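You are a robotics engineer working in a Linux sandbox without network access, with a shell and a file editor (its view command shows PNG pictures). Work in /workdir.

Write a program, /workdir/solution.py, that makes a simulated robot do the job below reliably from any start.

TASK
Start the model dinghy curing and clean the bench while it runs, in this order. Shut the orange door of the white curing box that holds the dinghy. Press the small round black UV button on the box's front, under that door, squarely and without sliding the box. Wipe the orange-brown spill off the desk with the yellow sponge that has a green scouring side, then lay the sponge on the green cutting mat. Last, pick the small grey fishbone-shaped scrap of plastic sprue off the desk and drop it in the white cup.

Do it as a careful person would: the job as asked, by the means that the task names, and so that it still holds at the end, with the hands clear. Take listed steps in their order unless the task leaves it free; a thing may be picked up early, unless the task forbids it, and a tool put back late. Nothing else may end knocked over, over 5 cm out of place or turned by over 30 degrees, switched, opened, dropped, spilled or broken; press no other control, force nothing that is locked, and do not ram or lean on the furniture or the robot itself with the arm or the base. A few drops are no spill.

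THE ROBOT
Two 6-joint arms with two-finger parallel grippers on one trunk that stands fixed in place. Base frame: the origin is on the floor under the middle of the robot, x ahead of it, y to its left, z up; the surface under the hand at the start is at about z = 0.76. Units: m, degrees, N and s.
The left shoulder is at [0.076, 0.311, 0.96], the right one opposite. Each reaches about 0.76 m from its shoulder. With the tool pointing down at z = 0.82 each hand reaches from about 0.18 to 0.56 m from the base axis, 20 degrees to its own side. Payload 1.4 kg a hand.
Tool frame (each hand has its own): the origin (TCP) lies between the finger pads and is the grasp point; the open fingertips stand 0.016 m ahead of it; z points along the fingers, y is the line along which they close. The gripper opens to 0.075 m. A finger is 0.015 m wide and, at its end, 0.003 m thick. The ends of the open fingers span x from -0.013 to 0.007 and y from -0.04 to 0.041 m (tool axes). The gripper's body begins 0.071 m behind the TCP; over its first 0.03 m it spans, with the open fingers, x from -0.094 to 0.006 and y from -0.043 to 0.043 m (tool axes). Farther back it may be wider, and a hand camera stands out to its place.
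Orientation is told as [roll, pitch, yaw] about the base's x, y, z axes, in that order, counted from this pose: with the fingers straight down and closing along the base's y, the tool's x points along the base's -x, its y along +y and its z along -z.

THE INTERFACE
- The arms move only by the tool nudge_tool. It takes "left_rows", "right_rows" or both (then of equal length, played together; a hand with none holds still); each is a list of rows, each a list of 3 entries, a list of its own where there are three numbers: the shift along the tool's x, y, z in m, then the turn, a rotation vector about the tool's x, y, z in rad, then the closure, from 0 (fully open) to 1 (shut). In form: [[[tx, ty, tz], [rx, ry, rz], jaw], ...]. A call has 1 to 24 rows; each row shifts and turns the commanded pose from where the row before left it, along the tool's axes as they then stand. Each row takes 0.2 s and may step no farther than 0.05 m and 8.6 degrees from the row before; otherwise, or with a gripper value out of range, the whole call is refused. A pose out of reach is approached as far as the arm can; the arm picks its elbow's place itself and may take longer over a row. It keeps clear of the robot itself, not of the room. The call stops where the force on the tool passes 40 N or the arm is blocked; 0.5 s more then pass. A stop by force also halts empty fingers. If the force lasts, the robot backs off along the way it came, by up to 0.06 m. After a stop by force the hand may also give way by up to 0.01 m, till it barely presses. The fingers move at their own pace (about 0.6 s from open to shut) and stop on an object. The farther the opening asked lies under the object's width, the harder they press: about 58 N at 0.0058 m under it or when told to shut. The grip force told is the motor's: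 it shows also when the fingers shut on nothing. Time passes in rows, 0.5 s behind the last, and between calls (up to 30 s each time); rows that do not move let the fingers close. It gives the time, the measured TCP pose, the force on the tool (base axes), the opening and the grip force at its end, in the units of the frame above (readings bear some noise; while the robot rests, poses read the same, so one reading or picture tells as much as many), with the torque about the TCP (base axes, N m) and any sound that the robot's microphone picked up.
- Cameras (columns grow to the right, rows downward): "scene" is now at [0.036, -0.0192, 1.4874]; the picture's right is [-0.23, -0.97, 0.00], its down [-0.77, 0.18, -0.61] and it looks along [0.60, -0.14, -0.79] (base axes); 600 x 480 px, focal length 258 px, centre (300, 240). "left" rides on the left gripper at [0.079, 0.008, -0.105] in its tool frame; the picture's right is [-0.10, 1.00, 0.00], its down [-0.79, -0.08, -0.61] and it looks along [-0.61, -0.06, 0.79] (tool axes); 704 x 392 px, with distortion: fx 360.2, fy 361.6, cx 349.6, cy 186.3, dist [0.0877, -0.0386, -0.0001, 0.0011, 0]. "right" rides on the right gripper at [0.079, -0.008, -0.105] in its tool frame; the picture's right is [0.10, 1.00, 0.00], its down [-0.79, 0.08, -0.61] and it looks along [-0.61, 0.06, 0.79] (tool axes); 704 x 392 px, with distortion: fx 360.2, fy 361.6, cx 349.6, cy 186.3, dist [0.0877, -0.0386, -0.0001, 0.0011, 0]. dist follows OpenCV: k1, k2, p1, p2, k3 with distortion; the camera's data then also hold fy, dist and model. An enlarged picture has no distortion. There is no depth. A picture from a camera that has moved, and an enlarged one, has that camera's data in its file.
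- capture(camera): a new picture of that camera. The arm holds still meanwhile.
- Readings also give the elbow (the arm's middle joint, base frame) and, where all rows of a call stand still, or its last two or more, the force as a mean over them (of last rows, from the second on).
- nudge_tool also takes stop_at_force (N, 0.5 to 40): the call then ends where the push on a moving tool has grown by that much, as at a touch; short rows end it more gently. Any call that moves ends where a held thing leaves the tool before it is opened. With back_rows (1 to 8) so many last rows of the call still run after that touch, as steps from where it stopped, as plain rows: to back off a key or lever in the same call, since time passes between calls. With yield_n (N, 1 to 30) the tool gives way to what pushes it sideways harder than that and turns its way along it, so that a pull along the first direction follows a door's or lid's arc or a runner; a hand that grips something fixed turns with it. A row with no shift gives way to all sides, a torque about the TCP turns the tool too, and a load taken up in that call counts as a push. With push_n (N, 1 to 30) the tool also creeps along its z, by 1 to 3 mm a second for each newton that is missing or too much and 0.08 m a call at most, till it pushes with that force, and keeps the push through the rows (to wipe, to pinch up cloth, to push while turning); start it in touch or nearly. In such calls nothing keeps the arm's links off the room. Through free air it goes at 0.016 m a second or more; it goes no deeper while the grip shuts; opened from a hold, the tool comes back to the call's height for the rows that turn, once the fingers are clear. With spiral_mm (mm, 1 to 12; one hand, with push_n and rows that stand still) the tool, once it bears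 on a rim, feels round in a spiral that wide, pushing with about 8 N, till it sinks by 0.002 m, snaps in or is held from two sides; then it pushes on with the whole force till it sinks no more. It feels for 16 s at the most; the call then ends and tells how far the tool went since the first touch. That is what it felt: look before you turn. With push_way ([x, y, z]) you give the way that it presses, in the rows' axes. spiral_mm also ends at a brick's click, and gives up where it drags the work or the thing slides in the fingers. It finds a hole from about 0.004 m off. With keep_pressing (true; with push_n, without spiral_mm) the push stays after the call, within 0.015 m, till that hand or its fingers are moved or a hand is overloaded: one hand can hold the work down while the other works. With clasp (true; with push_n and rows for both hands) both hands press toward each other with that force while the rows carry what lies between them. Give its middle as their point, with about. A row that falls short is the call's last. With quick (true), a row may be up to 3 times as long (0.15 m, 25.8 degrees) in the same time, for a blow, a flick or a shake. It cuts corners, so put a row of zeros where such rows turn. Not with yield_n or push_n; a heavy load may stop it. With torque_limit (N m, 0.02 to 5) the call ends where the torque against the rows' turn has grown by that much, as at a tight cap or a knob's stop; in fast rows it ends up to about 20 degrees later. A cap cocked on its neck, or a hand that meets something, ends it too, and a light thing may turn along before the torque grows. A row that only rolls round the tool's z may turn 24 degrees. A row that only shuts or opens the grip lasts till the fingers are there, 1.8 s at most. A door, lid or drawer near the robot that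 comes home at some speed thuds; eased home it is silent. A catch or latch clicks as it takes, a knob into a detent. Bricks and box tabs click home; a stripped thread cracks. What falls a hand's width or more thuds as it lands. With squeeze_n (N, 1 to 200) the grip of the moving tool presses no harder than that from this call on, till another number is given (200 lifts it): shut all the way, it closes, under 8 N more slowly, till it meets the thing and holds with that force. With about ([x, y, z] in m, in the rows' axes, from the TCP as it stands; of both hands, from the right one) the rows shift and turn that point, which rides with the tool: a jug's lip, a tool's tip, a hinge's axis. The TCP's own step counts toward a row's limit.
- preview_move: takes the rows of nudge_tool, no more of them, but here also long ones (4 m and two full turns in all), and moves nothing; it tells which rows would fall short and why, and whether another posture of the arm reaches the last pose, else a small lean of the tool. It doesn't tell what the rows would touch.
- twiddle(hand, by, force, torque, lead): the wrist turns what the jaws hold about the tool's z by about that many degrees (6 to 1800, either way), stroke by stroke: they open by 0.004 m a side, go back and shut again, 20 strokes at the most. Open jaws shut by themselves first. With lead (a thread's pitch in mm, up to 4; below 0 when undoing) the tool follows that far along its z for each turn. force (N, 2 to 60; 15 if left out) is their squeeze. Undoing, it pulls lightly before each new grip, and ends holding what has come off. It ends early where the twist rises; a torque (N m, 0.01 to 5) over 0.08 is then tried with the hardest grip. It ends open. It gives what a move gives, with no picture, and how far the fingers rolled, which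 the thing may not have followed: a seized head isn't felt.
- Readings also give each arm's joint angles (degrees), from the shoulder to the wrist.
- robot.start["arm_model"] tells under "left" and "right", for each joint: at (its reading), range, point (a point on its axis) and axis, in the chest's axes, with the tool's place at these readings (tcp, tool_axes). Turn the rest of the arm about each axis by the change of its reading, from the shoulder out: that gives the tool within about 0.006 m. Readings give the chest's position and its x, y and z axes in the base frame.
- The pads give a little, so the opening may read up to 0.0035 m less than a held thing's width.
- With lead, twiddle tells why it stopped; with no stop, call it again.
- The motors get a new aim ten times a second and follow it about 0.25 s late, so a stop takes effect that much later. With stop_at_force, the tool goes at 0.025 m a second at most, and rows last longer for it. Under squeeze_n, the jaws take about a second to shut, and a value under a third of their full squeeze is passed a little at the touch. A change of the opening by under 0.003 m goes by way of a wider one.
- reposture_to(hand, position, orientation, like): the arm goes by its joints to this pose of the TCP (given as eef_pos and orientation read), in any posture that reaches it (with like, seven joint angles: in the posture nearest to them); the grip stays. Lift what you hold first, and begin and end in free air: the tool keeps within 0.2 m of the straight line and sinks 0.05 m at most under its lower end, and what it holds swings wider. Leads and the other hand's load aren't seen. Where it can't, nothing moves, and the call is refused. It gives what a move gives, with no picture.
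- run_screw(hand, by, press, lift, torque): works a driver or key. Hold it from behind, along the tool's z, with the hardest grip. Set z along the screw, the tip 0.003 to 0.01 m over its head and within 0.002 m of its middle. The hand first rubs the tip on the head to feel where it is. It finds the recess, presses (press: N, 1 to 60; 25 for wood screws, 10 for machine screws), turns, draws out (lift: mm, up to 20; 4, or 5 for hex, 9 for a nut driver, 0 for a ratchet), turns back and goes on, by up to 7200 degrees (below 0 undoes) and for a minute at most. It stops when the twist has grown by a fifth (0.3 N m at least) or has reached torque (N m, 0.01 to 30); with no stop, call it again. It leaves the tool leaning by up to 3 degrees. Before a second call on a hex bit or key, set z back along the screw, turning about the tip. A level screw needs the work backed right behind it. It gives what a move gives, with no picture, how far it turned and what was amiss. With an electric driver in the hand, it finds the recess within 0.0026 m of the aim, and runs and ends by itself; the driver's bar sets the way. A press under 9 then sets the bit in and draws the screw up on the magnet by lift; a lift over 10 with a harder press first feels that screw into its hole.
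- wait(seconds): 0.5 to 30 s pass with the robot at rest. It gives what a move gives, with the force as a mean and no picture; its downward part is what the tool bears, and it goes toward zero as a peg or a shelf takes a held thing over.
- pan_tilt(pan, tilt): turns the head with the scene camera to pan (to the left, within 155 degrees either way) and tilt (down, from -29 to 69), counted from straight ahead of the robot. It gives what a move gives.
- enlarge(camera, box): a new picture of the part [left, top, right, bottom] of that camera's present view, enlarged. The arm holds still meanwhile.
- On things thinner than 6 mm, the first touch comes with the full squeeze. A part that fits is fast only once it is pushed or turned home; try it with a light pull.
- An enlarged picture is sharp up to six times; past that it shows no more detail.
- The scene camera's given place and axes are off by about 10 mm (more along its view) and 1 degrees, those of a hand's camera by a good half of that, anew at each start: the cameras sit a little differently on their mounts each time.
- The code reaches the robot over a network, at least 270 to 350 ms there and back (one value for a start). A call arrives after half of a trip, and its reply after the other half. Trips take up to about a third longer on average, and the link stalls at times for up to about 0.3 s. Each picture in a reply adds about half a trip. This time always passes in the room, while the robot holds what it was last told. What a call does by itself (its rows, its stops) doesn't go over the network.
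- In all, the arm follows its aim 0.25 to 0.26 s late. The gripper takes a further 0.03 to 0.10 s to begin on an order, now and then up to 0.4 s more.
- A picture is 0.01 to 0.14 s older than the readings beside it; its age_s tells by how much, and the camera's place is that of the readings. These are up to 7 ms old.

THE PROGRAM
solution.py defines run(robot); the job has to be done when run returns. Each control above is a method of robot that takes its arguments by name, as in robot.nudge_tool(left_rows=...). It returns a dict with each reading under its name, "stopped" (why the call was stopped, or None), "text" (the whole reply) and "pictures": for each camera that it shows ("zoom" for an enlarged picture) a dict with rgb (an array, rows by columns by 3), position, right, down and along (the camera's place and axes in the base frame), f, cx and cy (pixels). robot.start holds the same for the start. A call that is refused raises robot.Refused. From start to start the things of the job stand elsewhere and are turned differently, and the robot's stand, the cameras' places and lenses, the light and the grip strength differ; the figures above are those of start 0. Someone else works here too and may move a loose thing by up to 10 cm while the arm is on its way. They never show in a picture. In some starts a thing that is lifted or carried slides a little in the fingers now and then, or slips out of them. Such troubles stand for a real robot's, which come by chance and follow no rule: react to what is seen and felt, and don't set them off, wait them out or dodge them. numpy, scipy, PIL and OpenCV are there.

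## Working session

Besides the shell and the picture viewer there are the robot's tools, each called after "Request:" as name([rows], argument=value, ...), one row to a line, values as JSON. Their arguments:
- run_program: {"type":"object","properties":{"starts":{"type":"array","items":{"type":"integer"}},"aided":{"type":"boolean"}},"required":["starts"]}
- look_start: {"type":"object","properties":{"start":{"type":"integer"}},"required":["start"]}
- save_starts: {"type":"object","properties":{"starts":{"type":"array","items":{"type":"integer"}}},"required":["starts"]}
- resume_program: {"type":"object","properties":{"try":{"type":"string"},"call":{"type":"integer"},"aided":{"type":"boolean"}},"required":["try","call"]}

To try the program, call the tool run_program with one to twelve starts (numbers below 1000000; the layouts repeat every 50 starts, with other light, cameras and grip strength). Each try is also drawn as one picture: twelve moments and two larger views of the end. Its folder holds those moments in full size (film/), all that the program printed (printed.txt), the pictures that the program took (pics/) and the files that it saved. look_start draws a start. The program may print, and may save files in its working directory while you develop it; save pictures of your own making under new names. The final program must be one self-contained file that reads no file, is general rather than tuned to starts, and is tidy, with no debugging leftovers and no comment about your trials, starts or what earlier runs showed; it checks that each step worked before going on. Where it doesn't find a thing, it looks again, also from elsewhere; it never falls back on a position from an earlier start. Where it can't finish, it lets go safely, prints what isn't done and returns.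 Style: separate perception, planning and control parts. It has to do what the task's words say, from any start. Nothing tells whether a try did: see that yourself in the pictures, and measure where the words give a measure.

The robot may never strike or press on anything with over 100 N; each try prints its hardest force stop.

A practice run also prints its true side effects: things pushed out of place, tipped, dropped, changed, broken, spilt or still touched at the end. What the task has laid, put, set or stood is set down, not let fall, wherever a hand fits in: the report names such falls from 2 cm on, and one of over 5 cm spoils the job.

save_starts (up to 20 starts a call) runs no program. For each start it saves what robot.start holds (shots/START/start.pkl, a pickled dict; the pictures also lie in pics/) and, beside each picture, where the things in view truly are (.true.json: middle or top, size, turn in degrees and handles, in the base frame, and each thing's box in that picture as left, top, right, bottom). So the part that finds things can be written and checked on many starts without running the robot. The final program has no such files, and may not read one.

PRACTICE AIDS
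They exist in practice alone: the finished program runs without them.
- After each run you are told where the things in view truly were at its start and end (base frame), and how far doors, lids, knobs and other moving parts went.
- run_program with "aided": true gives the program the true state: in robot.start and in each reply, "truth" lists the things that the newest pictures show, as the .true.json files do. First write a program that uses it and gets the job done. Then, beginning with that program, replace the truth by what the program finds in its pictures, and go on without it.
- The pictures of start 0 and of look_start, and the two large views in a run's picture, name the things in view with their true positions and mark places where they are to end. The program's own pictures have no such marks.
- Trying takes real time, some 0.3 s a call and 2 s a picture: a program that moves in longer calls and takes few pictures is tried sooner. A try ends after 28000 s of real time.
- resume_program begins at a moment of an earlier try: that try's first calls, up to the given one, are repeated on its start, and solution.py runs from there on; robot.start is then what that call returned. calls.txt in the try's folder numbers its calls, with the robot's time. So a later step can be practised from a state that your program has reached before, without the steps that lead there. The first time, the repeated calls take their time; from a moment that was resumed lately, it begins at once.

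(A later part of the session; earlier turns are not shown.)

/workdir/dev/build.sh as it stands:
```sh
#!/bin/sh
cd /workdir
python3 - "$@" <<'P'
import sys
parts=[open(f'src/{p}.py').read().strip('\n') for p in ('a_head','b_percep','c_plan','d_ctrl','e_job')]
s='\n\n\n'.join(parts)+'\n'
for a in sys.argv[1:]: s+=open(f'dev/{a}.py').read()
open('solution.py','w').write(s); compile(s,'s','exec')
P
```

```bash
cd /workdir && sed -n 1,260p src/e_job.py
```

```text
# =============================================================================
# The job
# =============================================================================

HEAD_DIRECTIONS = ((3.0, 55.0), (25.0, 50.0), (-20.0, 50.0), (3.0, 42.0))
FINDERS = {"cup": find_cup, "sponge": find_sponge, "sprue": find_sprue}
NEAR_FINDERS = {"cup": trace_cup, "sponge": partial(find_sponge, near=True), "sprue": partial(find_sprue, near=True)}
ONE_DROP, FEW_DROPS = 2e-5, 8e-5
TRIES = 8


class Job:
    """Each step first looks whether it is done. If not, it acts; it is then called again."""

    def __init__(self, robot):
        self.head, self.bench = Head(robot), Bench()
        self.left, self.right = Hand(robot, "left"), Hand(robot, "right")
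        self.arms, self.home_direction = [], None
        self.idle_display = self.stained = None
        self.cup_home, self.cup_turn = None, 0.0
        self.cup_was_missed = self.sponge_taken = self.sprue_taken = False

    def hand_of(self, arm):
        return self.left if arm.side > 0 else self.right

    # ---- Looking ----------------------------------------------------------------

    def park(self):
        for hand in (self.left, self.right):
            if apart(hand.goal, rest_pose(hand.arm)) > 0.05:
                hand.travel(rest_pose(hand.arm), self.bench.solids())
            hand.renew_command()

    def box_view(self):
        return self.head.close_up(apply(self.bench.box, [-0.03, 0.0, 0.1]), 0.17)

    def map_fixtures(self):
        """Find the mat, calibrate the head camera on it, and find the box and its door."""
        bench, head = self.bench, self.head
        for direction in HEAD_DIRECTIONS:
            head.turn(*direction)
            try:
                mat = rough_mat(head.frame)
                correction, bench.mat = calibrate_head(head.close_up(mat[:3, 3], 0.21), mat)
            except Trouble:
                continue
            head.correct(correction)
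            bench.box = find_box(head.frame, [0.6, 0.0], 0.45)
            if bench.box is not None:
                bench.box = find_box(self.box_view(), bench.box[:3, 3], 0.03)
            if bench.box is not None:
                self.home_direction = direction
                return
        raise DeadEnd("not found: mat or box")

    def desk_views(self, from_elsewhere):
        """Views of the desk, each with the point that it is aimed at: by the head, and then from elsewhere."""
        mat, box = self.bench.mat[:3, 3], self.bench.box[:3, 3]
        middles = [0.5 * (mat + box) - [0.13, -0.08, 0.0], mat + [0.05, 0.05, 0.0], box - [0.25, -0.1, 0.0]]
        for middle in middles:
            yield self.head.close_up(middle, 0.3), middle
        if from_elsewhere:
            for direction in HEAD_DIRECTIONS[1:3]:
                self.head.turn(*direction)
                view = self.head.close_up(middles[0], 0.3)
                self.head.turn(*self.home_direction)
                yield view, middles[0]
            for arm, middle in itertools.product(self.arms, (box - [0.12, 0.0, 0.0], middles[0], middles[1])):
                pose = overview_pose(arm, middle, 0.0)
                if arm.slack(arm.joints(pose))[0] > 2.0:
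                    self.hand_of(arm).travel(pose, self.bench.solids())
                    view = self.hand_of(arm).look()
                    self.park()
                    yield view, middle

    def survey(self, *needed):
        """With the arms parked, bring the loose things' poses up to date. Those needed are searched for."""
        self.park()
        missing = set(FINDERS)
        for count, (view, middle) in enumerate(self.desk_views(from_elsewhere=True), 1):
            for name in sorted(missing):
                pose = FINDERS[name](view, middle, 0.36)
                if pose is not None:
                    setattr(self.bench, name, pose)
                    missing.remove(name)
            if not missing or (count >= 3 and missing.isdisjoint(needed)):
                return
        raise DeadEnd("not found: " + ", ".join(sorted(missing.intersection(needed))))

    def map_spill(self):
        for view, middle in self.desk_views(from_elsewhere=True):
            self.stained = find_spill(view, middle, 0.25)
            if self.stained is not None:
                self.bench.spill = self.stained[is_wet(view, self.stained[None])[0]]
                return
        raise DeadEnd("not found: spill")

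    def look_at_spill(self, overlooked):
        """Bring up to date what is left of the spill. Drops of less than that area count as none."""
        wet = self.stained[is_wet(self.head.close_up(self.stained.mean(0), 0.15), self.stained[None])[0]]
        self.bench.spill = wet if len(wet) * SPILL_GRID ** 2 > overlooked else wet[:0]

    def check_cup(self, hand):
        """Before the hand goes low: is the cup, if the head can see its place, still there?

        The arm's shadow can hide the cup too, so a cup that is merely not seen stops the hand only once.
        """
        if self.bench.cup is None:
            return
        place = self.bench.cup[:3, 3]
        seen = find_cup(self.head.close_up(place, 0.16), place, 0.12)
        outline = place + grid([-CUP_RADIUS, CUP_RADIUS], [-CUP_RADIUS, CUP_RADIUS], [0.0, CUP_HEIGHT]).reshape(-1, 3)
        in_sight = hidden_part(hand.arm, hand.joints, hand.load, self.head.eye, outline)[0] == 0.0
        if seen is None and in_sight and not self.cup_was_missed:
            self.cup_was_missed = True
            raise Trouble("the cup is not where it was")
        if seen is not None and apart(seen, self.bench.cup) > 0.025:
            raise Trouble("the cup has been moved")

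    def sprue_shows_in_cup(self):
        """Unless the sprue is seen on the desk, look into the cup: with the head, then from above with a hand."""
        self.bench.sprue = None
        self.survey("cup")
        if self.bench.sprue is not None:
            return False
        place = self.bench.cup[:3, 3]
        if sprue_is_in_cup(self.head.close_up(place, 0.06), self.bench.cup):
            return True
        for arm in self.arms:
            pose = plan_look_into_cup(arm, self.bench)
            if pose is not None:
                self.hand_of(arm).travel(pose, self.bench.solids())
                view = self.hand_of(arm).look()
                self.park()
                seen = trace_cup(view, place, 0.03)
                if seen is not None and sprue_is_in_cup(view, seen):
                    return True
        return False

    def calibrate(self, hand):
        """Find the hand camera's true place by the fingertips, then the arm's true shape by the mat."""
        views, joints = [], []
        hand.open_to(FULL_OPENING)
        for turn in (-20.0, 20.0, 0.0, -35.0, 35.0):
            hand.travel(overview_pose(hand.arm, self.bench.mat[:3, 3], turn), self.bench.solids())
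            views.append(hand.look())
            joints.append(hand.joints)
            mount = calibrate_mount(views, hand.told_mount, hand.opening) if len(views) > 1 else None
            if mount is not None:
                arm = calibrate_arm(hand.arm.side, list(zip(joints, map(mat_outline, views))), mount, self.bench.mat)
                if arm is not None:
                    hand.arm, hand.mount = arm, mount
                    self.arms.append(arm)
                    return
        raise Trouble("the %s arm could not be calibrated" % hand.name)

    # ---- Taking and leaving things ----------------------------------------------

    def home_in(self, hand, name, grasp, opening):
        """Bring the open hand close over a grasp, going by its own camera.

        Tells where the thing appears to the hand, and the grasp on it there.
        """
        seen = expected = getattr(self.bench, name)
        grip = np.linalg.inv(expected) @ grasp
        self.bench.tried_grasps.append(grasp)
        hand.open_to(opening)
        hand.travel(approach(grasp)[0], self.bench.solids())
        if name != "cup":
            self.check_cup(hand)
        for reach in (0.035, 0.015, 0.015):
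            before, seen = seen, NEAR_FINDERS[name](hand.look(), seen[:3, 3], reach)
            if seen is None:
                raise Trouble("the %s is not where it was" % name)
            turn = (yaw_of(seen) - yaw_of(expected) + 90.0) % 180.0 - 90.0
            if abs(turn) > 20.0 or apart(seen, expected) > 0.035:
                raise Trouble("the %s has been moved" % name)
            seen = on_desk(seen[0, 3], seen[1, 3], yaw_of(expected) + turn, seen[2, 3])
            if reach < 0.02 and apart(seen, before) < 0.004:
                break
            hand.line(approach(seen @ grip)[1], step=0.012)
        return seen, seen @ grip

    def straddle(self, hand, name, seen, grasp):
        """Lower the open fingers round a thing. A sponge that tilts under a fingertip is noticed before it topples."""
        hand.creep_toward(grasp, (0.037, 0.034, 0.03, 0.025, 0.02, 0.015))
        if name == "sponge":
            now = find_sponge(hand.look(), seen[:3, 3], 0.015, near=True)
            if now is None or np.linalg.norm((now - seen)[:3, 3]) > 0.006:
                raise Trouble("the sponge does not lie still between the fingers")
        hand.creep_toward(grasp, (0.007, 0.0))

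    def withdraw(self, hand, opening):
        hand.open_to(opening)
        hand.line(hand.pose, plan_withdrawal(hand.arm, hand.pose, self.bench.solids(), opening), step=0.012)

    def release_sponge(self, hand):
        """Lift the open fingers off the sponge and feel whether it clings to them. If so, take it down again."""
        for _ in range(3):
            hand.open_to(FULL_OPENING)
            down = hand.pose
            hand.line(down, shifted(drawn_back(down, 0.025), 0.022 * UP), step=0.008)
            hand.shut(8.0)
            if hand.is_shut:
                return self.withdraw(hand, 0.0)
            hand.taken_at = down
            hand.line(down, step=0.005)
        raise Trouble("the sponge clings to the fingers")

    def let_go(self):
        """Lower what a hand still holds to the desk, draw the hands back and park them."""
        for hand in (self.left, self.right):
            if apart(hand.goal, rest_pose(hand.arm)) < 0.05:
                continue
            hand.renew_command()
            if hand.still_holds():
                if abs(hand.goal[2, 2] - hand.taken_at[2, 2]) > 0.1:
                    hand.travel(shifted(hand.taken_at, 0.05 * UP), self.bench.solids())
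                hand.line(shifted(hand.goal, (hand.taken_at[2, 3] - hand.goal[2, 3] - 0.002) * UP), step=0.005)
                hand.open_to(FULL_OPENING)
            self.withdraw(hand, FULL_OPENING * (1 - hand.jaw))
        self.park()

    def move_cup(self, places, turns=(0.0, -30.0, 30.0, -60.0, 60.0), place_costs=0.0):
        """Carry the cup, just clear of the desk, to one of the places. Tells to which."""
        bench = self.bench
        arm, grasp, place, turn = plan_cup_move(self.arms, bench, places, turns, place_costs)
        hand, shift = self.hand_of(arm), place - bench.cup[:3, 3]
        seen, grasp = self.home_in(hand, "cup", grasp, FULL_OPENING)
        self.straddle(hand, "cup", seen, grasp)
        hand.grip("cup", 8.0, 0.044, 0.062)
        if self.cup_home is None:
            self.cup_home = bench.cup
        way = [carried(hand.pose, seen[:3, 3], part * shift, part * turn) for part in np.linspace(0.0, 1.0, 5)]
        try:
            hand.line(*[shifted(pose, CUP_LIFT * UP) for pose in way], step=0.008)
            hand.line(shifted(way[-1], -0.004 * UP), step=0.003)
            hand.settle(tries=1)
        finally:
            moved = hand.pose @ np.linalg.inv(hand.taken_at)
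            bench.cup = on_desk(*apply(moved, bench.cup[:3, 3])[:2])
            self.cup_turn += yaw_of(moved)
        bench.tried_grasps.clear()
        self.withdraw(hand, FULL_OPENING)
        return place

    def make_room_for(self, plan):
        """Move the cup to where it lets the plan succeed. Tells whether there is such a place."""
        places = cup_places_that_allow(plan, self.arms, self.bench)
        if len(places):
            self.move_cup(places)
        return len(places) > 0

    def drag_sprue_nearer(self):
        arm, touch, shift = plan_sprue_drag(self.arms, self.bench)
        hand = self.hand_of(arm)
        _, touch = self.home_in(hand, "sprue", touch, SPRUE_OPENING)
        hand.open_to(0.0)
        hand.line(shifted(touch, 0.01 * UP), step=0.008)
        hand.settle()
```

```bash
cd /workdir && sed -n 261,510p src/e_job.py
```

```text
        hand.line(shifted(touch, -0.005 * UP), shifted(touch, shift - 0.005 * UP), step=0.004, keep_trim=True)
        self.withdraw(hand, 0.0)

    def carry_sponge(self, hand, held, end):
        start = hand.goal @ held
        hand.line(*plan_low_carry(hand.arm, self.bench, held, shifted(start, (end[2, 3] - start[2, 3]) * UP), end))

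    # ---- Steps ------------------------------------------------------------------

    def get_ready(self):
        self.park()
        if self.home_direction is None:
            self.map_fixtures()
        self.bench.door_angle = find_door_angle(self.box_view(), self.bench.box) or 0.0
        if not self.arms:
            self.calibrate(self.left)
            self.park()
        if self.stained is None:
            self.map_spill()
        if len(self.arms) < 2:
            self.calibrate(self.right)
        return True

    def cup_is_clear_of_box(self):
        """Stands the cup aside if the door would hit it or it bars the way to the button."""
        bench, arm = self.bench, self.left.arm
        self.survey("cup")
        if cup_gap_to_start(arm, bench, bench.cup[None, :3, 3])[0] > 0.012:
            return True
        places = free_cup_places(bench)
        try:
            self.move_cup(places[cup_gap_to_start(arm, bench, places) > 0.025])
        except DeadEnd:
            if not DOOR_SHUT < bench.door_angle < DOOR_WIDE - 15.0:
                raise
            self.open_door_wide()
        return False

    def open_door_wide(self):
        """Makes way for a hand to a cup that stands behind the door."""
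        bench, hand = self.bench, self.left
        way = door_way(door_pull_pose, bench.box, bench.door_angle - 10.0, DOOR_WIDE)
        hand.open_to(0.0)
        hand.travel(shifted(way[0], 0.05 * UP), bench.solids())
        hand.line(*way, step=0.006)
        bench.door_angle = DOOR_WIDE
        hand.line(way[-3], shifted(way[-3], 0.06 * UP), step=0.008)

    def shut_door(self):
        bench, hand = self.bench, self.left
        self.park()
        angle = find_door_angle(self.box_view(), bench.box)
        if angle is None:
            raise Trouble("the door is not to be seen")
        bench.door_angle = angle
        if angle < DOOR_SHUT:
            return True
        if not self.cup_is_clear_of_box():
            return False
        aimed = 13.0
        way = door_way(door_push_pose, bench.box, angle + 14.0, aimed)
        hand.open_to(0.0)
        hand.travel(drawn_back(way[0], 0.02), bench.solids())
        self.check_cup(hand)
        hand.line(*way, step=0.01)
        before = np.inf
        for _ in range(8):
            angle = find_door_angle(self.box_view(), bench.box)
            if angle is None or angle < 0.4 or before - 0.3 < angle < DOOR_SHUT or aimed < -10.0:
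                break
            before, aimed = angle, aimed - (angle - 3.0 if angle > 5.0 else angle)
            hand.line(door_push_pose(bench.box, aimed), step=0.003 if angle > 5.0 else 0.0005)
        bench.door_angle = angle or 0.0
        self.withdraw(hand, 0.0)
        return False

    def press_button(self):
        bench, hand = self.bench, self.left
        if bench.door_angle >= DOOR_SHUT:
            raise DeadEnd("the UV light is not to be started with the door open")
        self.park()
        display = read_display(self.box_view(), bench.box)
        if self.idle_display is None:
            self.idle_display = display
        if (display * self.idle_display).sum() < 0.8:
            return True
        if not self.cup_is_clear_of_box():
            return False
        roll = plan_press(hand.arm, bench)
        hand.open_to(0.0)
        hand.travel(press_way(bench.box, roll)[0], bench.solids())
        self.check_cup(hand)
        seen = self.sight_button(hand, button_views(bench.box, roll), bench.box)
        seen = self.sight_button(hand, [press_pose(seen, roll, 0.026, aside=aside) for aside in (0.0, -0.008)], seen)
        hand.line(press_pose(seen, roll, 0.009), step=0.006, keep_trim=True)
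        hand.settle(0.002)
        hand.press_till_click(press_pose(seen, roll, 0.005), seen[:3, 0], 0.014)
        hand.line(press_pose(seen, roll, 0.015, 0.006), press_pose(seen, roll, 0.06, 0.035), step=0.012)
        return False

    def sight_button(self, hand, poses, box):
        """Look from one pose after the other until the button shows. Tells where the box appears to the hand."""
        for pose in poses:
            hand.line(pose, step=0.008, keep_trim=True)
            hand.settle(0.002)
            seen = find_button(hand.look(), box)
            if seen is not None:
                return seen
        raise Trouble("the button is not to be seen")

    def put_cup_back(self):
        """To where it was taken from or, if the hand has no room there, close by."""
        if self.cup_home is None:
            return True
        self.survey("cup")
        if apart(self.bench.cup, self.cup_home) < 0.01 and abs(self.cup_turn) < 15.0:
            self.cup_home = None
            return True
        places = spots(self.cup_home[:3, 3], 0.02, 0.01).reshape(-1, 3)
        misses = np.linalg.norm(places - self.cup_home[:3, 3], axis=1)
        self.cup_home = on_desk(*self.move_cup(places, [-self.cup_turn], 1.5 * misses)[:2])
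        return False

    def wipe_and_lay_sponge(self):
        bench = self.bench
        self.survey("sponge")
        if self.sponge_taken:
            self.look_at_spill(FEW_DROPS)
        corners = apply(np.linalg.inv(bench.mat) @ bench.sponge, grid([-0.5, 0.5], [-0.5, 0.5], [0.0]) * SPONGE_SIZE)
        if not len(bench.spill) and (np.abs(corners[..., :2]) < MAT_SIZE[:2] / 2).all():
            return True
        plan = plan_sponge_grasp(self.arms, bench)
        if plan is None:
            if not self.make_room_for(plan_sponge_grasp):
                raise DeadEnd("the sponge is out of reach")
            return False
        hand = self.hand_of(plan[0])
        seen, grasp = self.home_in(hand, "sponge", plan[1], FULL_OPENING)
        self.straddle(hand, "sponge", seen, grasp)
        hand.grip("sponge", 15.0, 0.02, 0.068)
        held, offset = np.linalg.inv(hand.pose) @ seen, seen[:3, 3] - bench.sponge[:3, 3]
        hand.load, bench.sponge, self.sponge_taken = sponge_load(held), None, True
        for depth in (0.008, 0.01, 0.012, 0.014):
            if not len(bench.spill):
                break
            strokes = shifted(plan_wipe(hand.arm, bench, held)[0], offset)
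            self.carry_sponge(hand, held, strokes[0])
            self.check_cup(hand)
            hand.line(*shifted(strokes @ np.linalg.inv(held), -depth * UP), step=0.01)
            aside = plan_step_aside(hand.arm, bench, shifted(hand.goal, (depth + SPONGE_LIFT) * UP), hand.load,
                                    self.head.eye, self.stained[::7])
            self.carry_sponge(hand, held, shifted(aside @ held, -SPONGE_LIFT * UP))
            self.look_at_spill(ONE_DROP)
        end = plan_laying(hand.arm, bench, held)[0]
        self.carry_sponge(hand, held, shifted(end, offset))
        hand.line(shifted(end @ np.linalg.inv(held), offset - 0.003 * UP), step=0.005)
        bench.sponge = end
        self.release_sponge(hand)
        return False

    def drop_sprue(self):
        bench = self.bench
        if self.sprue_taken and self.sprue_shows_in_cup():
            return True
        self.survey("sprue", "cup")
        plan = plan_sprue_grasp(self.arms, bench)
        if plan is None:
            if not self.make_room_for(plan_sprue_grasp):
                self.drag_sprue_nearer()
            return False
        hand = self.hand_of(plan[0])
        seen, grasp = self.home_in(hand, "sprue", plan[1], SPRUE_OPENING)
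        hand.touch_desk(grasp)
        hand.grip("sprue", 20.0, 0.018, 0.032)
        held = np.linalg.inv(grasp) @ seen
        hand.load, self.sprue_taken = sprue_load(held), True
        hand.line(shifted(grasp, 0.05 * UP), step=0.008)
        way = self.aim_at_cup(hand, held)
        hand.line(shifted(hand.goal, max(way[0][2, 3] - hand.goal[2, 3], 0.0) * UP), way[0], step=0.012)
        hand.settle()
        hand.line(way[1], step=0.008)
        hand.settle()
        hand.line(way[2], step=0.005, keep_trim=True)
        if hand.shortfall > 0.011:
            hand.line(way[1], way[0], step=0.008)
            raise Trouble("the sprue does not go into the cup")
        hand.open_to(SPRUE_OPENING)
        hand.line(shifted(hand.goal, 0.035 * UP), step=0.008)
        self.withdraw(hand, SPRUE_OPENING)
        return False

    def aim_at_cup(self, hand, held):
        """Carry the sprue near the cup. Tells the way into it, going by the hand's camera."""
        bench = self.bench
        for side in (1, -1, 1):
            way, spare = plan_drop(hand.arm, bench, held)
            if spare < 0.002:
                raise Trouble("the cup is out of reach")
            hand.travel(plan_cup_view(hand.arm, bench, held, way[0], side), bench.solids())
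            seen = trace_cup(hand.look(), bench.cup[:3, 3], 0.035)
            if seen is not None and apart(seen, bench.cup) < 0.035:
                return shifted(way, seen[:3, 3] - bench.cup[:3, 3])
            nearby = spots(bench.cup[:3, 3], 0.12, 0.03).reshape(-1, 3)
            hand.travel(plan_step_aside(hand.arm, bench, shifted(hand.taken_at, 0.09 * UP), hand.load,
                                        self.head.eye, nearby), bench.solids())
            seen = find_cup(self.head.close_up(bench.cup[:3, 3], 0.2), bench.cup[:3, 3], 0.15)
            if seen is None:
                break
            bench.cup = seen
        raise Trouble("the cup is not where it was")

    def attempt(self, step):
        """Call a step until it finds itself done, letting go safely after each trouble."""
        for _ in range(TRIES):
            try:
                if step():
                    return True
            except Exception as trouble:
                print("Trouble:", trouble)
                self.recover()
                if isinstance(trouble, DeadEnd):
                    break
        return False

    def recover(self):
        for _ in range(3):
            try:
                return self.let_go()
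            except Exception as trouble:
                print("Trouble while letting go:", trouble)


def run(robot):
    job = Job(robot)
    steps = [("shut the door", job.shut_door),
             ("press the UV button", job.press_button),
             (None, job.put_cup_back),  # May be left till the end if something is in its way.
             ("wipe the spill and lay the sponge on the mat", job.wipe_and_lay_sponge),
             ("drop the sprue in the cup", job.drop_sprue),
             ("put the cup back", job.put_cup_back)]
    ready = job.attempt(job.get_ready)
    not_done = [name for name, step in steps if not (ready and job.attempt(step)) and name]
    job.recover()
    print("Not done: " + "; ".join(not_done) if not_done else "All done.")
```

```bash
cd /workdir && dev/build.sh harness full && cat dev/harness.py dev/full.py | head -120; python3 -m pyflakes solution.py 2>&1 | head
```

```text
# ---- dev harness
import pickle as _pk, re as _re
np.set_printoptions(precision=4,suppress=True,linewidth=200)
_F=open('log.txt','w')
def say(*a): print(*a,file=_F,flush=True)
LOG=[]; TRUTH={}; VERB=[False]; NOW=[0.0]
class Spy:
    def __init__(s,robot): s._r=robot; s.start=robot.start; s.Refused=robot.Refused; s.n=0; s._t(robot.start)
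    def _t(s,r):
        for t in r.get('truth',[]) or []:
            if 'centre' in t: TRUTH[t['name']]=t
        NOW[0]=r.get('time_s',NOW[0])
    def __getattr__(s,k):
        f=getattr(s._r,k)
        def w(**a):
            r=f(**a); s._t(r); s.n+=1
            if k in ('nudge_tool','reposture_to'):
                extra=[l for l in r['text'].split('\n') if not l.startswith(('left_','right_','chest','head ','time_s')) and 'joints allow' not in l and l.strip()]
                if extra or r['stopped']: say('  [%d t%.1f]'%(s.n,NOW[0]),r['stopped'] or '',extra)
            return r
        return w
_send0=Hand._send
def _send(h,rows,**o):
    try: _send0(h,rows,**o)
    except Trouble: show(h,'   %d STOP'%h.robot.n); raise
def _shown(name):
    f=getattr(Hand,name)
    def w(h,*a,**k):
        n=h.robot.n
        try: return f(h,*a,**k)
        finally:
            if VERB[0] and h.robot.n>n: show(h,'   %d %s'%(h.robot.n,name[:3]))
    setattr(Hand,name,w)
for _n in ('follow','_trim_toward','open_to','shut','renew_command'): _shown(_n)
Hand._send=_send
def show(h,tag=''):
    r=h.reply; n=h.name
    say(tag,n[0],'t%.1f'%r['time_s'],'pos',(h.pose[:3,3]*1e3).round(1),'err',((h.pose-h.goal)[:3,3]*1e3).round(1),'lat %.1f'%((h.pose-h.goal)[:3,3]@h.goal[:3,1]*1e3),'F',r[n+'_force'],'gap',h.opening,r[n+'_grasp_force'])
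_init0=View.__init__
def _init(v,picture,pose): _init0(v,picture,pose); v.picture=picture
View.__init__=_init
def keep(view,tag,**k):
    pic=dict(view.picture); pic['rgb']=cv2.imencode('.jpg',pic['rgb'],[1,96,cv2.IMWRITE_JPEG_SAMPLING_FACTOR,cv2.IMWRITE_JPEG_SAMPLING_FACTOR_444])[1]
    LOG.append(dict(tag=tag,pic=pic,pose=view.pose,T=dict(TRUTH),t=NOW[0],**k))
_best0=best_place; SC=[0]
def best_place(*a,**k):
    r=_best0(*a,**k); SC[0]=r[1]; return r
def _wrap(name):
    f=globals()[name]
    def w(view,*a,**k):
        SC[0]=np.nan; r=f(view,*a,**k); keep(view,name,args=a,kw=k,result=r)
        txt=r if not isinstance(r,np.ndarray) else ('%s %.0f'%((r[:3,3]*1e3).round(1),yaw_of(r)) if r.shape==(4,4) else len(r))
        say(' #%d t%.0f %s%s'%(len(LOG)-1,NOW[0],name[5:],'*' if k.get('near') or name=='trace_cup' else ''),txt,'%.2f'%SC[0] if SC[0]==SC[0] else '')
        return r
    globals()[name]=w
    if name[5:] in FINDERS: FINDERS[name[5:]]=w
for _n in [n for n in list(globals()) if n.startswith(('find_','trace_')) and n!='find_fingertips']: _wrap(_n)
NEAR_FINDERS.update(cup=trace_cup,sponge=partial(find_sponge,near=True),sprue=partial(find_sprue,near=True))
def save(job=None):
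    _pk.dump(LOG,open('log.pkl','wb'))
VERB[0]=True
_run0=run
def _step(name):
    f=getattr(Job,name)
    def w(j,*a,**k):
        say('==',name,'t%.0f'%NOW[0], 'call',j.head.robot.n)
        try: return f(j,*a,**k)
        except Exception as e:
            say('!! Trouble',name,e)
            if not isinstance(e,Trouble): import traceback; say(traceback.format_exc())
            raise
    setattr(Job,name,w)
for _n in ('get_ready','shut_door','press_button','put_cup_back','wipe_and_lay_sponge','drop_sprue','move_cup','let_go','aim_at_cup','release_sponge','open_door_wide','drag_sprue_nearer'): _step(_n)
_wet0=is_wet
def is_wet(view,points):
    r=_wet0(view,points)
    if len(points)==1: keep(view,'wet'); say(' #%d wet'%(len(LOG)-1),r.sum())
    return r
_rd0=read_display; _D=[]
def read_display(view,box):
    r=_rd0(view,box); _D.append(r); keep(view,'display'); say(' #%d display %.2f'%(len(LOG)-1,(r*_D[0]).sum())); return r
_sic0=sprue_is_in_cup
def sprue_is_in_cup(view,cup):
    r=_sic0(view,cup); keep(view,'incup',cup=cup); say(' #%d incup'%(len(LOG)-1),r); return r
_open0=Hand.open_to
def _open(h,o):
    sp=h.taken_at is not None and h.opening<0.029 and len(h.load)==3
    if sp: keep(h.look(),'drop'); keep(JOB[0].head.close_up(JOB[0].bench.cup[:3,3]+0.06*UP,0.06),'drop')
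    _open0(h,o)
Hand.open_to=_open
_str0=Job.straddle
def _str(j,h,*a):
    say('>> straddle'); _str0(j,h,*a); say('<< straddle'); keep(h.look(),'astride')
Job.straddle=_str
JOB=[]; _ji=Job.__init__
def _jinit(j,r): _ji(j,r); JOB.append(j)
Job.__init__=_jinit
def run(robot):
    try:
        _run0(Spy(robot)); j=JOB[0]; j.bench.cup is None or keep(j.head.close_up(j.bench.cup[:3,3]+0.04*UP,0.06),'end',cup=j.bench.cup)
    finally: save()
python3.13: No module named pyflakes
```

Request:
run_program(starts=[302,304,306,309,310,313,314,315,316,317,319,320])

```text
start 302: the program ran to its end; ended at 356 s after 191 calls; force stops 0; side effects: none; picture: runs/043_start302/film.png
truly, at the start (base frame, m): curing box door middle [0.566, 0.204, 0.881], turned to 50.0 degrees (shut 0.0, open 110.0); sponge middle [0.418, -0.001, 0.776]; scrap sprue middle [0.302, 0.269, 0.762], turned 111.0 degrees; mixing cup middle [0.503, 0.111, 0.79], turned -35.0 degrees; work mat middle [0.45, -0.23, 0.761], turned -90.0 degrees
truly, at the end (base frame, m): curing box door middle [0.646, 0.166, 0.881], turned to 0.0 degrees (shut 0.0, open 110.0); curing box start button middle [0.648, 0.105, 0.787], slid to -0.0 (shut 0.0, open 0.002); sponge middle [0.409, -0.153, 0.779]; work mat top [0.45, -0.23, 0.763], turned -90.0 degrees; scrap sprue middle [0.563, 0.101, 0.788], turned 178.0 degrees; mixing cup middle [0.561, 0.102, 0.79], turned -38.0 degrees; work mat middle [0.45, -0.23, 0.761], turned -90.0 degrees; spare rudder middle [0.4, -0.83, 0.762], turned -90.0 degrees
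truly, parts that move: curing box door turns from 0 (shut) to 110 (open) degrees: 50 at the start, -0 to 50 on the way, 0 at the end; curing box start button slides from 0 (shut) to 2 (open) mm: -0 at the start, -0 to 1.5 on the way, -0 at the end; charger start button slides from 0 (shut) to 2 (open) mm: -0 at the start, -0 to -0 on the way, -0 at the end; parts scale tare button slides from 0 (shut) to 2 (open) mm: -0 at the start, -0 to -0 on the way, -0 at the end
Trouble: the cup is not where it was
All done.

start 304: the program ran to its end; ended at 270 s after 152 calls; force stops 0; side effects: none; picture: runs/043_start304/film.png
truly, at the start (base frame, m): curing box door middle [0.566, 0.204, 0.881], turned to 50.0 degrees (shut 0.0, open 110.0); sponge middle [0.288, -0.04, 0.776]; scrap sprue middle [0.504, 0.249, 0.762], turned -47.0 degrees; mixing cup middle [0.604, -0.121, 0.79], turned -142.0 degrees; work mat middle [0.45, -0.23, 0.761], turned -90.0 degrees
truly, at the end (base frame, m): curing box door middle [0.646, 0.166, 0.881], turned to 0.0 degrees (shut 0.0, open 110.0); sponge middle [0.417, -0.151, 0.779]; work mat top [0.45, -0.23, 0.763], turned -90.0 degrees; scrap sprue middle [0.604, -0.119, 0.788], turned -38.0 degrees; mixing cup middle [0.602, -0.118, 0.79], turned -144.0 degrees; spare rudder middle [0.4, -0.83, 0.762], turned -90.0 degrees
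truly, parts that move: curing box door turns from 0 (shut) to 110 (open) degrees: 50 at the start, -0 to 50 on the way, 0 at the end; curing box start button slides from 0 (shut) to 2 (open) mm: -0 at the start, -0 to 1.5 on the way, -0 at the end; parts scale tare button slides from 0 (shut) to 2 (open) mm: -0 at the start, -0 to -0 on the way, -0 at the end; charger start button slides from 0 (shut) to 2 (open) mm: -0 at the start, -0 to -0 on the way, -0 at the end
Trouble: the left arm was stopped: stopped in row 11 (left hand): the held thing left the tool; the commanded pose is now the measured one
All done.

start 306: the program ran to its end; ended at 317 s after 178 calls; force stops 0; side effects: none; picture: runs/043_start306/film.png
truly, at the start (base frame, m): curing box door middle [0.566, 0.204, 0.881], turned to 50.0 degrees (shut 0.0, open 110.0); curing box start button middle [0.648, 0.105, 0.787], slid to -0.0 (shut 0.0, open 0.002); sponge middle [0.425, -0.016, 0.776]; work mat top [0.45, -0.23, 0.763], turned -90.0 degrees; scrap sprue middle [0.326, 0.258, 0.762], turned -132.0 degrees; mixing cup middle [0.602, 0.041, 0.79], turned 104.0 degrees; work mat middle [0.45, -0.23, 0.761], turned -90.0 degrees
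truly, at the end (base frame, m): curing box door middle [0.646, 0.166, 0.881], turned to 0.0 degrees (shut 0.0, open 110.0); curing box start button middle [0.648, 0.105, 0.787], slid to -0.0 (shut 0.0, open 0.002); sponge middle [0.406, -0.152, 0.779]; work mat top [0.45, -0.23, 0.763], turned -90.0 degrees; scrap sprue middle [0.603, 0.043, 0.788], turned -78.0 degrees; mixing cup middle [0.604, 0.041, 0.79], turned 105.0 degrees; spare rudder middle [0.4, -0.83, 0.762], turned -90.0 degrees
truly, parts that move: curing box door turns from 0 (shut) to 110 (open) degrees: 50 at the start, -0 to 50 on the way, 0 at the end; curing box start button slides from 0 (shut) to 2 (open) mm: -0 at the start, -0 to 1.5 on the way, -0 at the end; parts scale tare button slides from 0 (shut) to 2 (open) mm: -0 at the start, -0 to -0 on the way, -0 at the end; charger start button slides from 0 (shut) to 2 (open) mm: -0 at the start, -0 to -0 on the way, -0 at the end
All done.

start 309: the program ran to its end; ended at 347 s after 191 calls; force stops 0; side effects: none; picture: runs/043_start309/film.png
truly, at the start (base frame, m): curing box door middle [0.566, 0.204, 0.881], turned to 50.0 degrees (shut 0.0, open 110.0); curing box start button middle [0.648, 0.105, 0.787], slid to -0.0 (shut 0.0, open 0.002); sponge middle [0.318, -0.027, 0.776]; work mat top [0.45, -0.23, 0.763], turned -90.0 degrees; scrap sprue middle [0.432, 0.237, 0.762], turned 114.0 degrees; mixing cup middle [0.458, 0.029, 0.79], turned 5.0 degrees; work mat middle [0.45, -0.23, 0.761], turned -90.0 degrees
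truly, at the end (base frame, m): curing box door middle [0.646, 0.166, 0.881], turned to 0.0 degrees (shut 0.0, open 110.0); curing box start button middle [0.648, 0.105, 0.787], slid to -0.0 (shut 0.0, open 0.002); sponge middle [0.447, -0.229, 0.779]; work mat top [0.45, -0.23, 0.763], turned -90.0 degrees; scrap sprue middle [0.457, 0.02, 0.794], turned 142.0 degrees; mixing cup middle [0.458, 0.029, 0.79], turned 3.0 degrees; work mat middle [0.45, -0.23, 0.761], turned -90.0 degrees
truly, parts that move: curing box door turns from 0 (shut) to 110 (open) degrees: 50 at the start, -0 to 50 on the way, 0 at the end; curing box start button slides from 0 (shut) to 2 (open) mm: -0 at the start, -0 to 1.5 on the way, -0 at the end; parts scale tare button slides from 0 (shut) to 2 (open) mm: -0 at the start, -0 to -0 on the way, -0 at the end; charger start button slides from 0 (shut) to 2 (open) mm: -0 at the start, -0 to -0 on the way, -0 at the end
Trouble: the sprue was missed
All done.

start 310: the program ran to its end; ended at 322 s after 177 calls; force stops 0; side effects: none; picture: runs/043_start310/film.png
truly, at the start (base frame, m): curing box door middle [0.566, 0.154, 0.881], turned to 50.0 degrees (shut 0.0, open 110.0); curing box start button middle [0.648, 0.055, 0.787], slid to -0.0 (shut 0.0, open 0.002); sponge middle [0.32, -0.076, 0.776]; work mat top [0.45, -0.28, 0.763], turned -90.0 degrees; scrap sprue middle [0.524, 0.194, 0.762], turned -16.0 degrees; mixing cup middle [0.448, -0.001, 0.79], turned 128.0 degrees; work mat middle [0.45, -0.28, 0.761], turned -90.0 degrees
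truly, at the end (base frame, m): curing box door middle [0.646, 0.116, 0.881], turned to 0.0 degrees (shut 0.0, open 110.0); curing box start button middle [0.648, 0.055, 0.787], slid to -0.0 (shut 0.0, open 0.002); sponge middle [0.45, -0.279, 0.779]; work mat top [0.45, -0.28, 0.763], turned -90.0 degrees; scrap sprue middle [0.451, -0.005, 0.788], turned -39.0 degrees; mixing cup middle [0.449, -0.004, 0.79], turned 129.0 degrees; work mat middle [0.45, -0.28, 0.761], turned -90.0 degrees
truly, parts that move: curing box door turns from 0 (shut) to 110 (open) degrees: 50 at the start, -0 to 50 on the way, 0 at the end; curing box start button slides from 0 (shut) to 2 (open) mm: -0 at the start, -0 to 1.5 on the way, -0 at the end; parts scale tare button slides from 0 (shut) to 2 (open) mm: -0 at the start, -0 to -0 on the way, -0 at the end; charger start button slides from 0 (shut) to 2 (open) mm: -0 at the start, -0 to -0 on the way, -0 at the end
All done.

start 313: the program ran to its end; ended at 327 s after 179 calls; force stops 0; side effects: none; picture: runs/043_start313/film.png
truly, at the start (base frame, m): curing box door middle [0.566, 0.254, 0.881], turned to 50.0 degrees (shut 0.0, open 110.0); sponge middle [0.367, 0.036, 0.776]; scrap sprue middle [0.492, 0.293, 0.762], turned -112.0 degrees; mixing cup middle [0.47, 0.015, 0.79], turned -49.0 degrees; work mat middle [0.45, -0.18, 0.761], turned -90.0 degrees
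truly, at the end (base frame, m): curing box door middle [0.646, 0.216, 0.881], turned to 0.0 degrees (shut 0.0, open 110.0); curing box start button middle [0.648, 0.155, 0.787], slid to -0.0 (shut 0.0, open 0.002); sponge middle [0.416, -0.1, 0.779]; work mat top [0.45, -0.18, 0.763], turned -90.0 degrees; scrap sprue middle [0.478, 0.017, 0.788], turned -125.0 degrees; mixing cup middle [0.475, 0.016, 0.79], turned -48.0 degrees; spare rudder middle [0.4, -0.78, 0.762], turned -90.0 degrees
truly, parts that move: curing box door turns from 0 (shut) to 110 (open) degrees: 50 at the start, -0 to 50 on the way, 0 at the end; curing box start button slides from 0 (shut) to 2 (open) mm: -0 at the start, -0 to 1.5 on the way, -0 at the end; parts scale tare button slides from 0 (shut) to 2 (open) mm: -0 at the start, -0 to -0 on the way, -0 at the end; charger start button slides from 0 (shut) to 2 (open) mm: -0 at the start, -0 to -0 on the way, -0 at the end
All done.

start 314: the program ran to its end; ended at 239 s after 130 calls; force stops 0; side effects: none; picture: runs/043_start314/film.png
truly, at the start (base frame, m): curing box door middle [0.566, 0.204, 0.881], turned to 50.0 degrees (shut 0.0, open 110.0); sponge middle [0.482, 0.039, 0.776]; scrap sprue middle [0.418, 0.261, 0.762], turned -44.0 degrees; mixing cup middle [0.604, -0.101, 0.79], turned 108.0 degrees; work mat middle [0.45, -0.23, 0.761], turned -90.0 degrees
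truly, at the end (base frame, m): curing box door middle [0.646, 0.166, 0.881], turned to 0.0 degrees (shut 0.0, open 110.0); sponge middle [0.413, -0.155, 0.779]; work mat top [0.45, -0.23, 0.763], turned -90.0 degrees; scrap sprue middle [0.605, -0.099, 0.788], turned 104.0 degrees; mixing cup middle [0.605, -0.102, 0.79], turned 108.0 degrees; work mat middle [0.45, -0.23, 0.761], turned -90.0 degrees; spare rudder middle [0.4, -0.83, 0.762], turned -90.0 degrees
truly, parts that move: curing box door turns from 0 (shut) to 110 (open) degrees: 50 at the start, -0 to 50 on the way, 0 at the end; curing box start button slides from 0 (shut) to 2 (open) mm: -0 at the start, -0 to 1.5 on the way, -0 at the end; parts scale tare button slides from 0 (shut) to 2 (open) mm: -0 at the start, -0 to -0 on the way, -0 at the end; charger start button slides from 0 (shut) to 2 (open) mm: -0 at the start, -0 to -0 on the way, -0 at the end
All done.

start 315: the program ran to its end; ended at 352 s after 188 calls; force stops 0; side effects: none; picture: runs/043_start315/film.png
truly, at the start (base frame, m): curing box door middle [0.566, 0.254, 0.881], turned to 50.0 degrees (shut 0.0, open 110.0); sponge middle [0.321, 0.019, 0.776]; work mat top [0.45, -0.18, 0.763], turned -90.0 degrees; scrap sprue middle [0.524, 0.278, 0.762], turned 6.0 degrees; mixing cup middle [0.48, 0.091, 0.79], turned -3.0 degrees; work mat middle [0.45, -0.18, 0.761], turned -90.0 degrees
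truly, at the end (base frame, m): curing box door middle [0.646, 0.216, 0.881], turned to 0.0 degrees (shut 0.0, open 110.0); curing box start button middle [0.648, 0.155, 0.787], slid to -0.0 (shut 0.0, open 0.002); sponge middle [0.411, -0.097, 0.779]; work mat top [0.45, -0.18, 0.763], turned -90.0 degrees; scrap sprue middle [0.482, 0.085, 0.788], turned -35.0 degrees; mixing cup middle [0.48, 0.087, 0.79], turned -3.0 degrees; spare rudder middle [0.4, -0.78, 0.762], turned -90.0 degrees
truly, parts that move: curing box door turns from 0 (shut) to 110 (open) degrees: 50 at the start, -0 to 50 on the way, 0 at the end; curing box start button slides from 0 (shut) to 2 (open) mm: -0 at the start, -0 to 1.5 on the way, -0 at the end; parts scale tare button slides from 0 (shut) to 2 (open) mm: -0 at the start, -0 to -0 on the way, -0 at the end; charger start button slides from 0 (shut) to 2 (open) mm: -0 at the start, -0 to -0 on the way, -0 at the end
Trouble: the sprue is not where it was
All done.

start 316: the program ran to its end; ended at 250 s after 136 calls; force stops 0; side effects: none; picture: runs/043_start316/film.png
truly, at the start (base frame, m): curing box door middle [0.566, 0.154, 0.881], turned to 50.0 degrees (shut 0.0, open 110.0); curing box start button middle [0.648, 0.055, 0.787], slid to -0.0 (shut 0.0, open 0.002); sponge middle [0.429, -0.08, 0.776]; scrap sprue middle [0.451, 0.088, 0.762], turned 99.0 degrees; mixing cup middle [0.603, -0.09, 0.79], turned 7.0 degrees; work mat middle [0.45, -0.28, 0.761], turned -90.0 degrees
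truly, at the end (base frame, m): curing box door middle [0.646, 0.116, 0.881], turned to 0.0 degrees (shut 0.0, open 110.0); curing box start button middle [0.648, 0.055, 0.787], slid to -0.0 (shut 0.0, open 0.002); sponge middle [0.452, -0.276, 0.779]; work mat top [0.45, -0.28, 0.763], turned -90.0 degrees; scrap sprue middle [0.605, -0.088, 0.788], turned -141.0 degrees; mixing cup middle [0.603, -0.09, 0.79], turned 7.0 degrees; work mat middle [0.45, -0.28, 0.761], turned -90.0 degrees
truly, parts that move: curing box door turns from 0 (shut) to 110 (open) degrees: 50 at the start, -0 to 50 on the way, 0 at the end; curing box start button slides from 0 (shut) to 2 (open) mm: -0 at the start, -0 to 1.5 on the way, -0 at the end; parts scale tare button slides from 0 (shut) to 2 (open) mm: -0 at the start, -0 to -0 on the way, -0 at the end; charger start button slides from 0 (shut) to 2 (open) mm: -0 at the start, -0 to -0 on the way, -0 at the end
All done.

start 317: the program ran to its end; ended at 251 s after 132 calls; force stops 0; side effects: none; picture: runs/043_start317/film.png
truly, at the start (base frame, m): curing box door middle [0.516, 0.254, 0.881], turned to 50.0 degrees (shut 0.0, open 110.0); sponge middle [0.254, 0.049, 0.776]; work mat top [0.4, -0.18, 0.763], turned -90.0 degrees; scrap sprue middle [0.234, 0.274, 0.762], turned -22.0 degrees; mixing cup middle [0.564, -0.035, 0.79], turned -103.0 degrees; work mat middle [0.4, -0.18, 0.761], turned -90.0 degrees; resin dinghy middle [0.69, 0.22, 0.823], turned -90.0 degrees; curing box middle [0.69, 0.22, 0.855], turned -90.0 degrees
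truly, at the end (base frame, m): curing box door middle [0.596, 0.216, 0.881], turned to 0.0 degrees (shut 0.0, open 110.0); sponge middle [0.362, -0.101, 0.779]; work mat top [0.4, -0.18, 0.763], turned -90.0 degrees; scrap sprue middle [0.567, -0.034, 0.787], turned 5.0 degrees; mixing cup middle [0.564, -0.035, 0.79], turned -103.0 degrees; spare rudder middle [0.35, -0.78, 0.762], turned -90.0 degrees
truly, parts that move: curing box door turns from 0 (shut) to 110 (open) degrees: 50 at the start, -0 to 50 on the way, 0 at the end; curing box start button slides from 0 (shut) to 2 (open) mm: -0 at the start, -0 to 1.1 on the way, -0 at the end; parts scale tare button slides from 0 (shut) to 2 (open) mm: -0 at the start, -0 to -0 on the way, -0 at the end; charger start button slides from 0 (shut) to 2 (open) mm: -0 at the start, -0 to -0 on the way, -0 at the end
All done.

start 319: the program ran to its end; ended at 330 s after 177 calls; force stops 0; side effects: none; picture: runs/043_start319/film.png
truly, at the start (base frame, m): curing box door middle [0.566, 0.204, 0.881], turned to 50.0 degrees (shut 0.0, open 110.0); curing box start button middle [0.648, 0.105, 0.787], slid to -0.0 (shut 0.0, open 0.002); sponge middle [0.415, -0.03, 0.776]; work mat top [0.45, -0.23, 0.763], turned -90.0 degrees; scrap sprue middle [0.506, 0.217, 0.762], turned -153.0 degrees; mixing cup middle [0.462, 0.096, 0.79], turned 18.0 degrees; work mat middle [0.45, -0.23, 0.761], turned -90.0 degrees
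truly, at the end (base frame, m): curing box door middle [0.646, 0.166, 0.881], turned to 0.0 degrees (shut 0.0, open 110.0); curing box start button middle [0.648, 0.105, 0.787], slid to -0.0 (shut 0.0, open 0.002); sponge middle [0.414, -0.153, 0.779]; work mat top [0.45, -0.23, 0.763], turned -90.0 degrees; scrap sprue middle [0.468, 0.094, 0.788], turned 161.0 degrees; mixing cup middle [0.466, 0.096, 0.79], turned 18.0 degrees; spare rudder middle [0.4, -0.83, 0.762], turned -90.0 degrees; work mat middle [0.45, -0.23, 0.761], turned -90.0 degrees
truly, parts that move: curing box door turns from 0 (shut) to 110 (open) degrees: 50 at the start, -0 to 50 on the way, 0 at the end; curing box start button slides from 0 (shut) to 2 (open) mm: -0 at the start, -0 to 0.9 on the way, -0 at the end; parts scale tare button slides from 0 (shut) to 2 (open) mm: -0 at the start, -0 to -0 on the way, -0 at the end; charger start button slides from 0 (shut) to 2 (open) mm: -0 at the start, -0 to -0 on the way, -0 at the end
All done.

start 320: the program ran to its end; ended at 314 s after 182 calls; force stops 0; side effects: none; picture: runs/043_start320/film.png
truly, at the start (base frame, m): curing box door middle [0.566, 0.204, 0.881], turned to 50.0 degrees (shut 0.0, open 110.0); curing box start button middle [0.648, 0.105, 0.787], slid to -0.0 (shut 0.0, open 0.002); sponge middle [0.374, -0.019, 0.776]; work mat top [0.45, -0.23, 0.763], turned -90.0 degrees; scrap sprue middle [0.32, 0.266, 0.762], turned -177.0 degrees; mixing cup middle [0.58, 0.004, 0.79], turned 0.0 degrees; work mat middle [0.45, -0.23, 0.761], turned -90.0 degrees
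truly, at the end (base frame, m): curing box door middle [0.646, 0.166, 0.881], turned to 0.0 degrees (shut 0.0, open 110.0); curing box start button middle [0.648, 0.105, 0.787], slid to -0.0 (shut 0.0, open 0.002); sponge middle [0.409, -0.156, 0.779]; work mat top [0.45, -0.23, 0.763], turned -90.0 degrees; scrap sprue middle [0.583, -0.006, 0.792], turned 173.0 degrees; mixing cup middle [0.582, -0.001, 0.79], turned 1.0 degrees; spare rudder middle [0.4, -0.83, 0.762], turned -90.0 degrees
truly, parts that move: curing box door turns from 0 (shut) to 110 (open) degrees: 50 at the start, -0 to 50 on the way, 0 at the end; curing box start button slides from 0 (shut) to 2 (open) mm: -0 at the start, -0 to 1.5 on the way, -0 at the end; parts scale tare button slides from 0 (shut) to 2 (open) mm: -0 at the start, -0 to -0 on the way, -0 at the end; charger start button slides from 0 (shut) to 2 (open) mm: -0 at the start, -0 to -0 on the way, -0 at the end
Trouble: the sprue is not where it was
All done.
```

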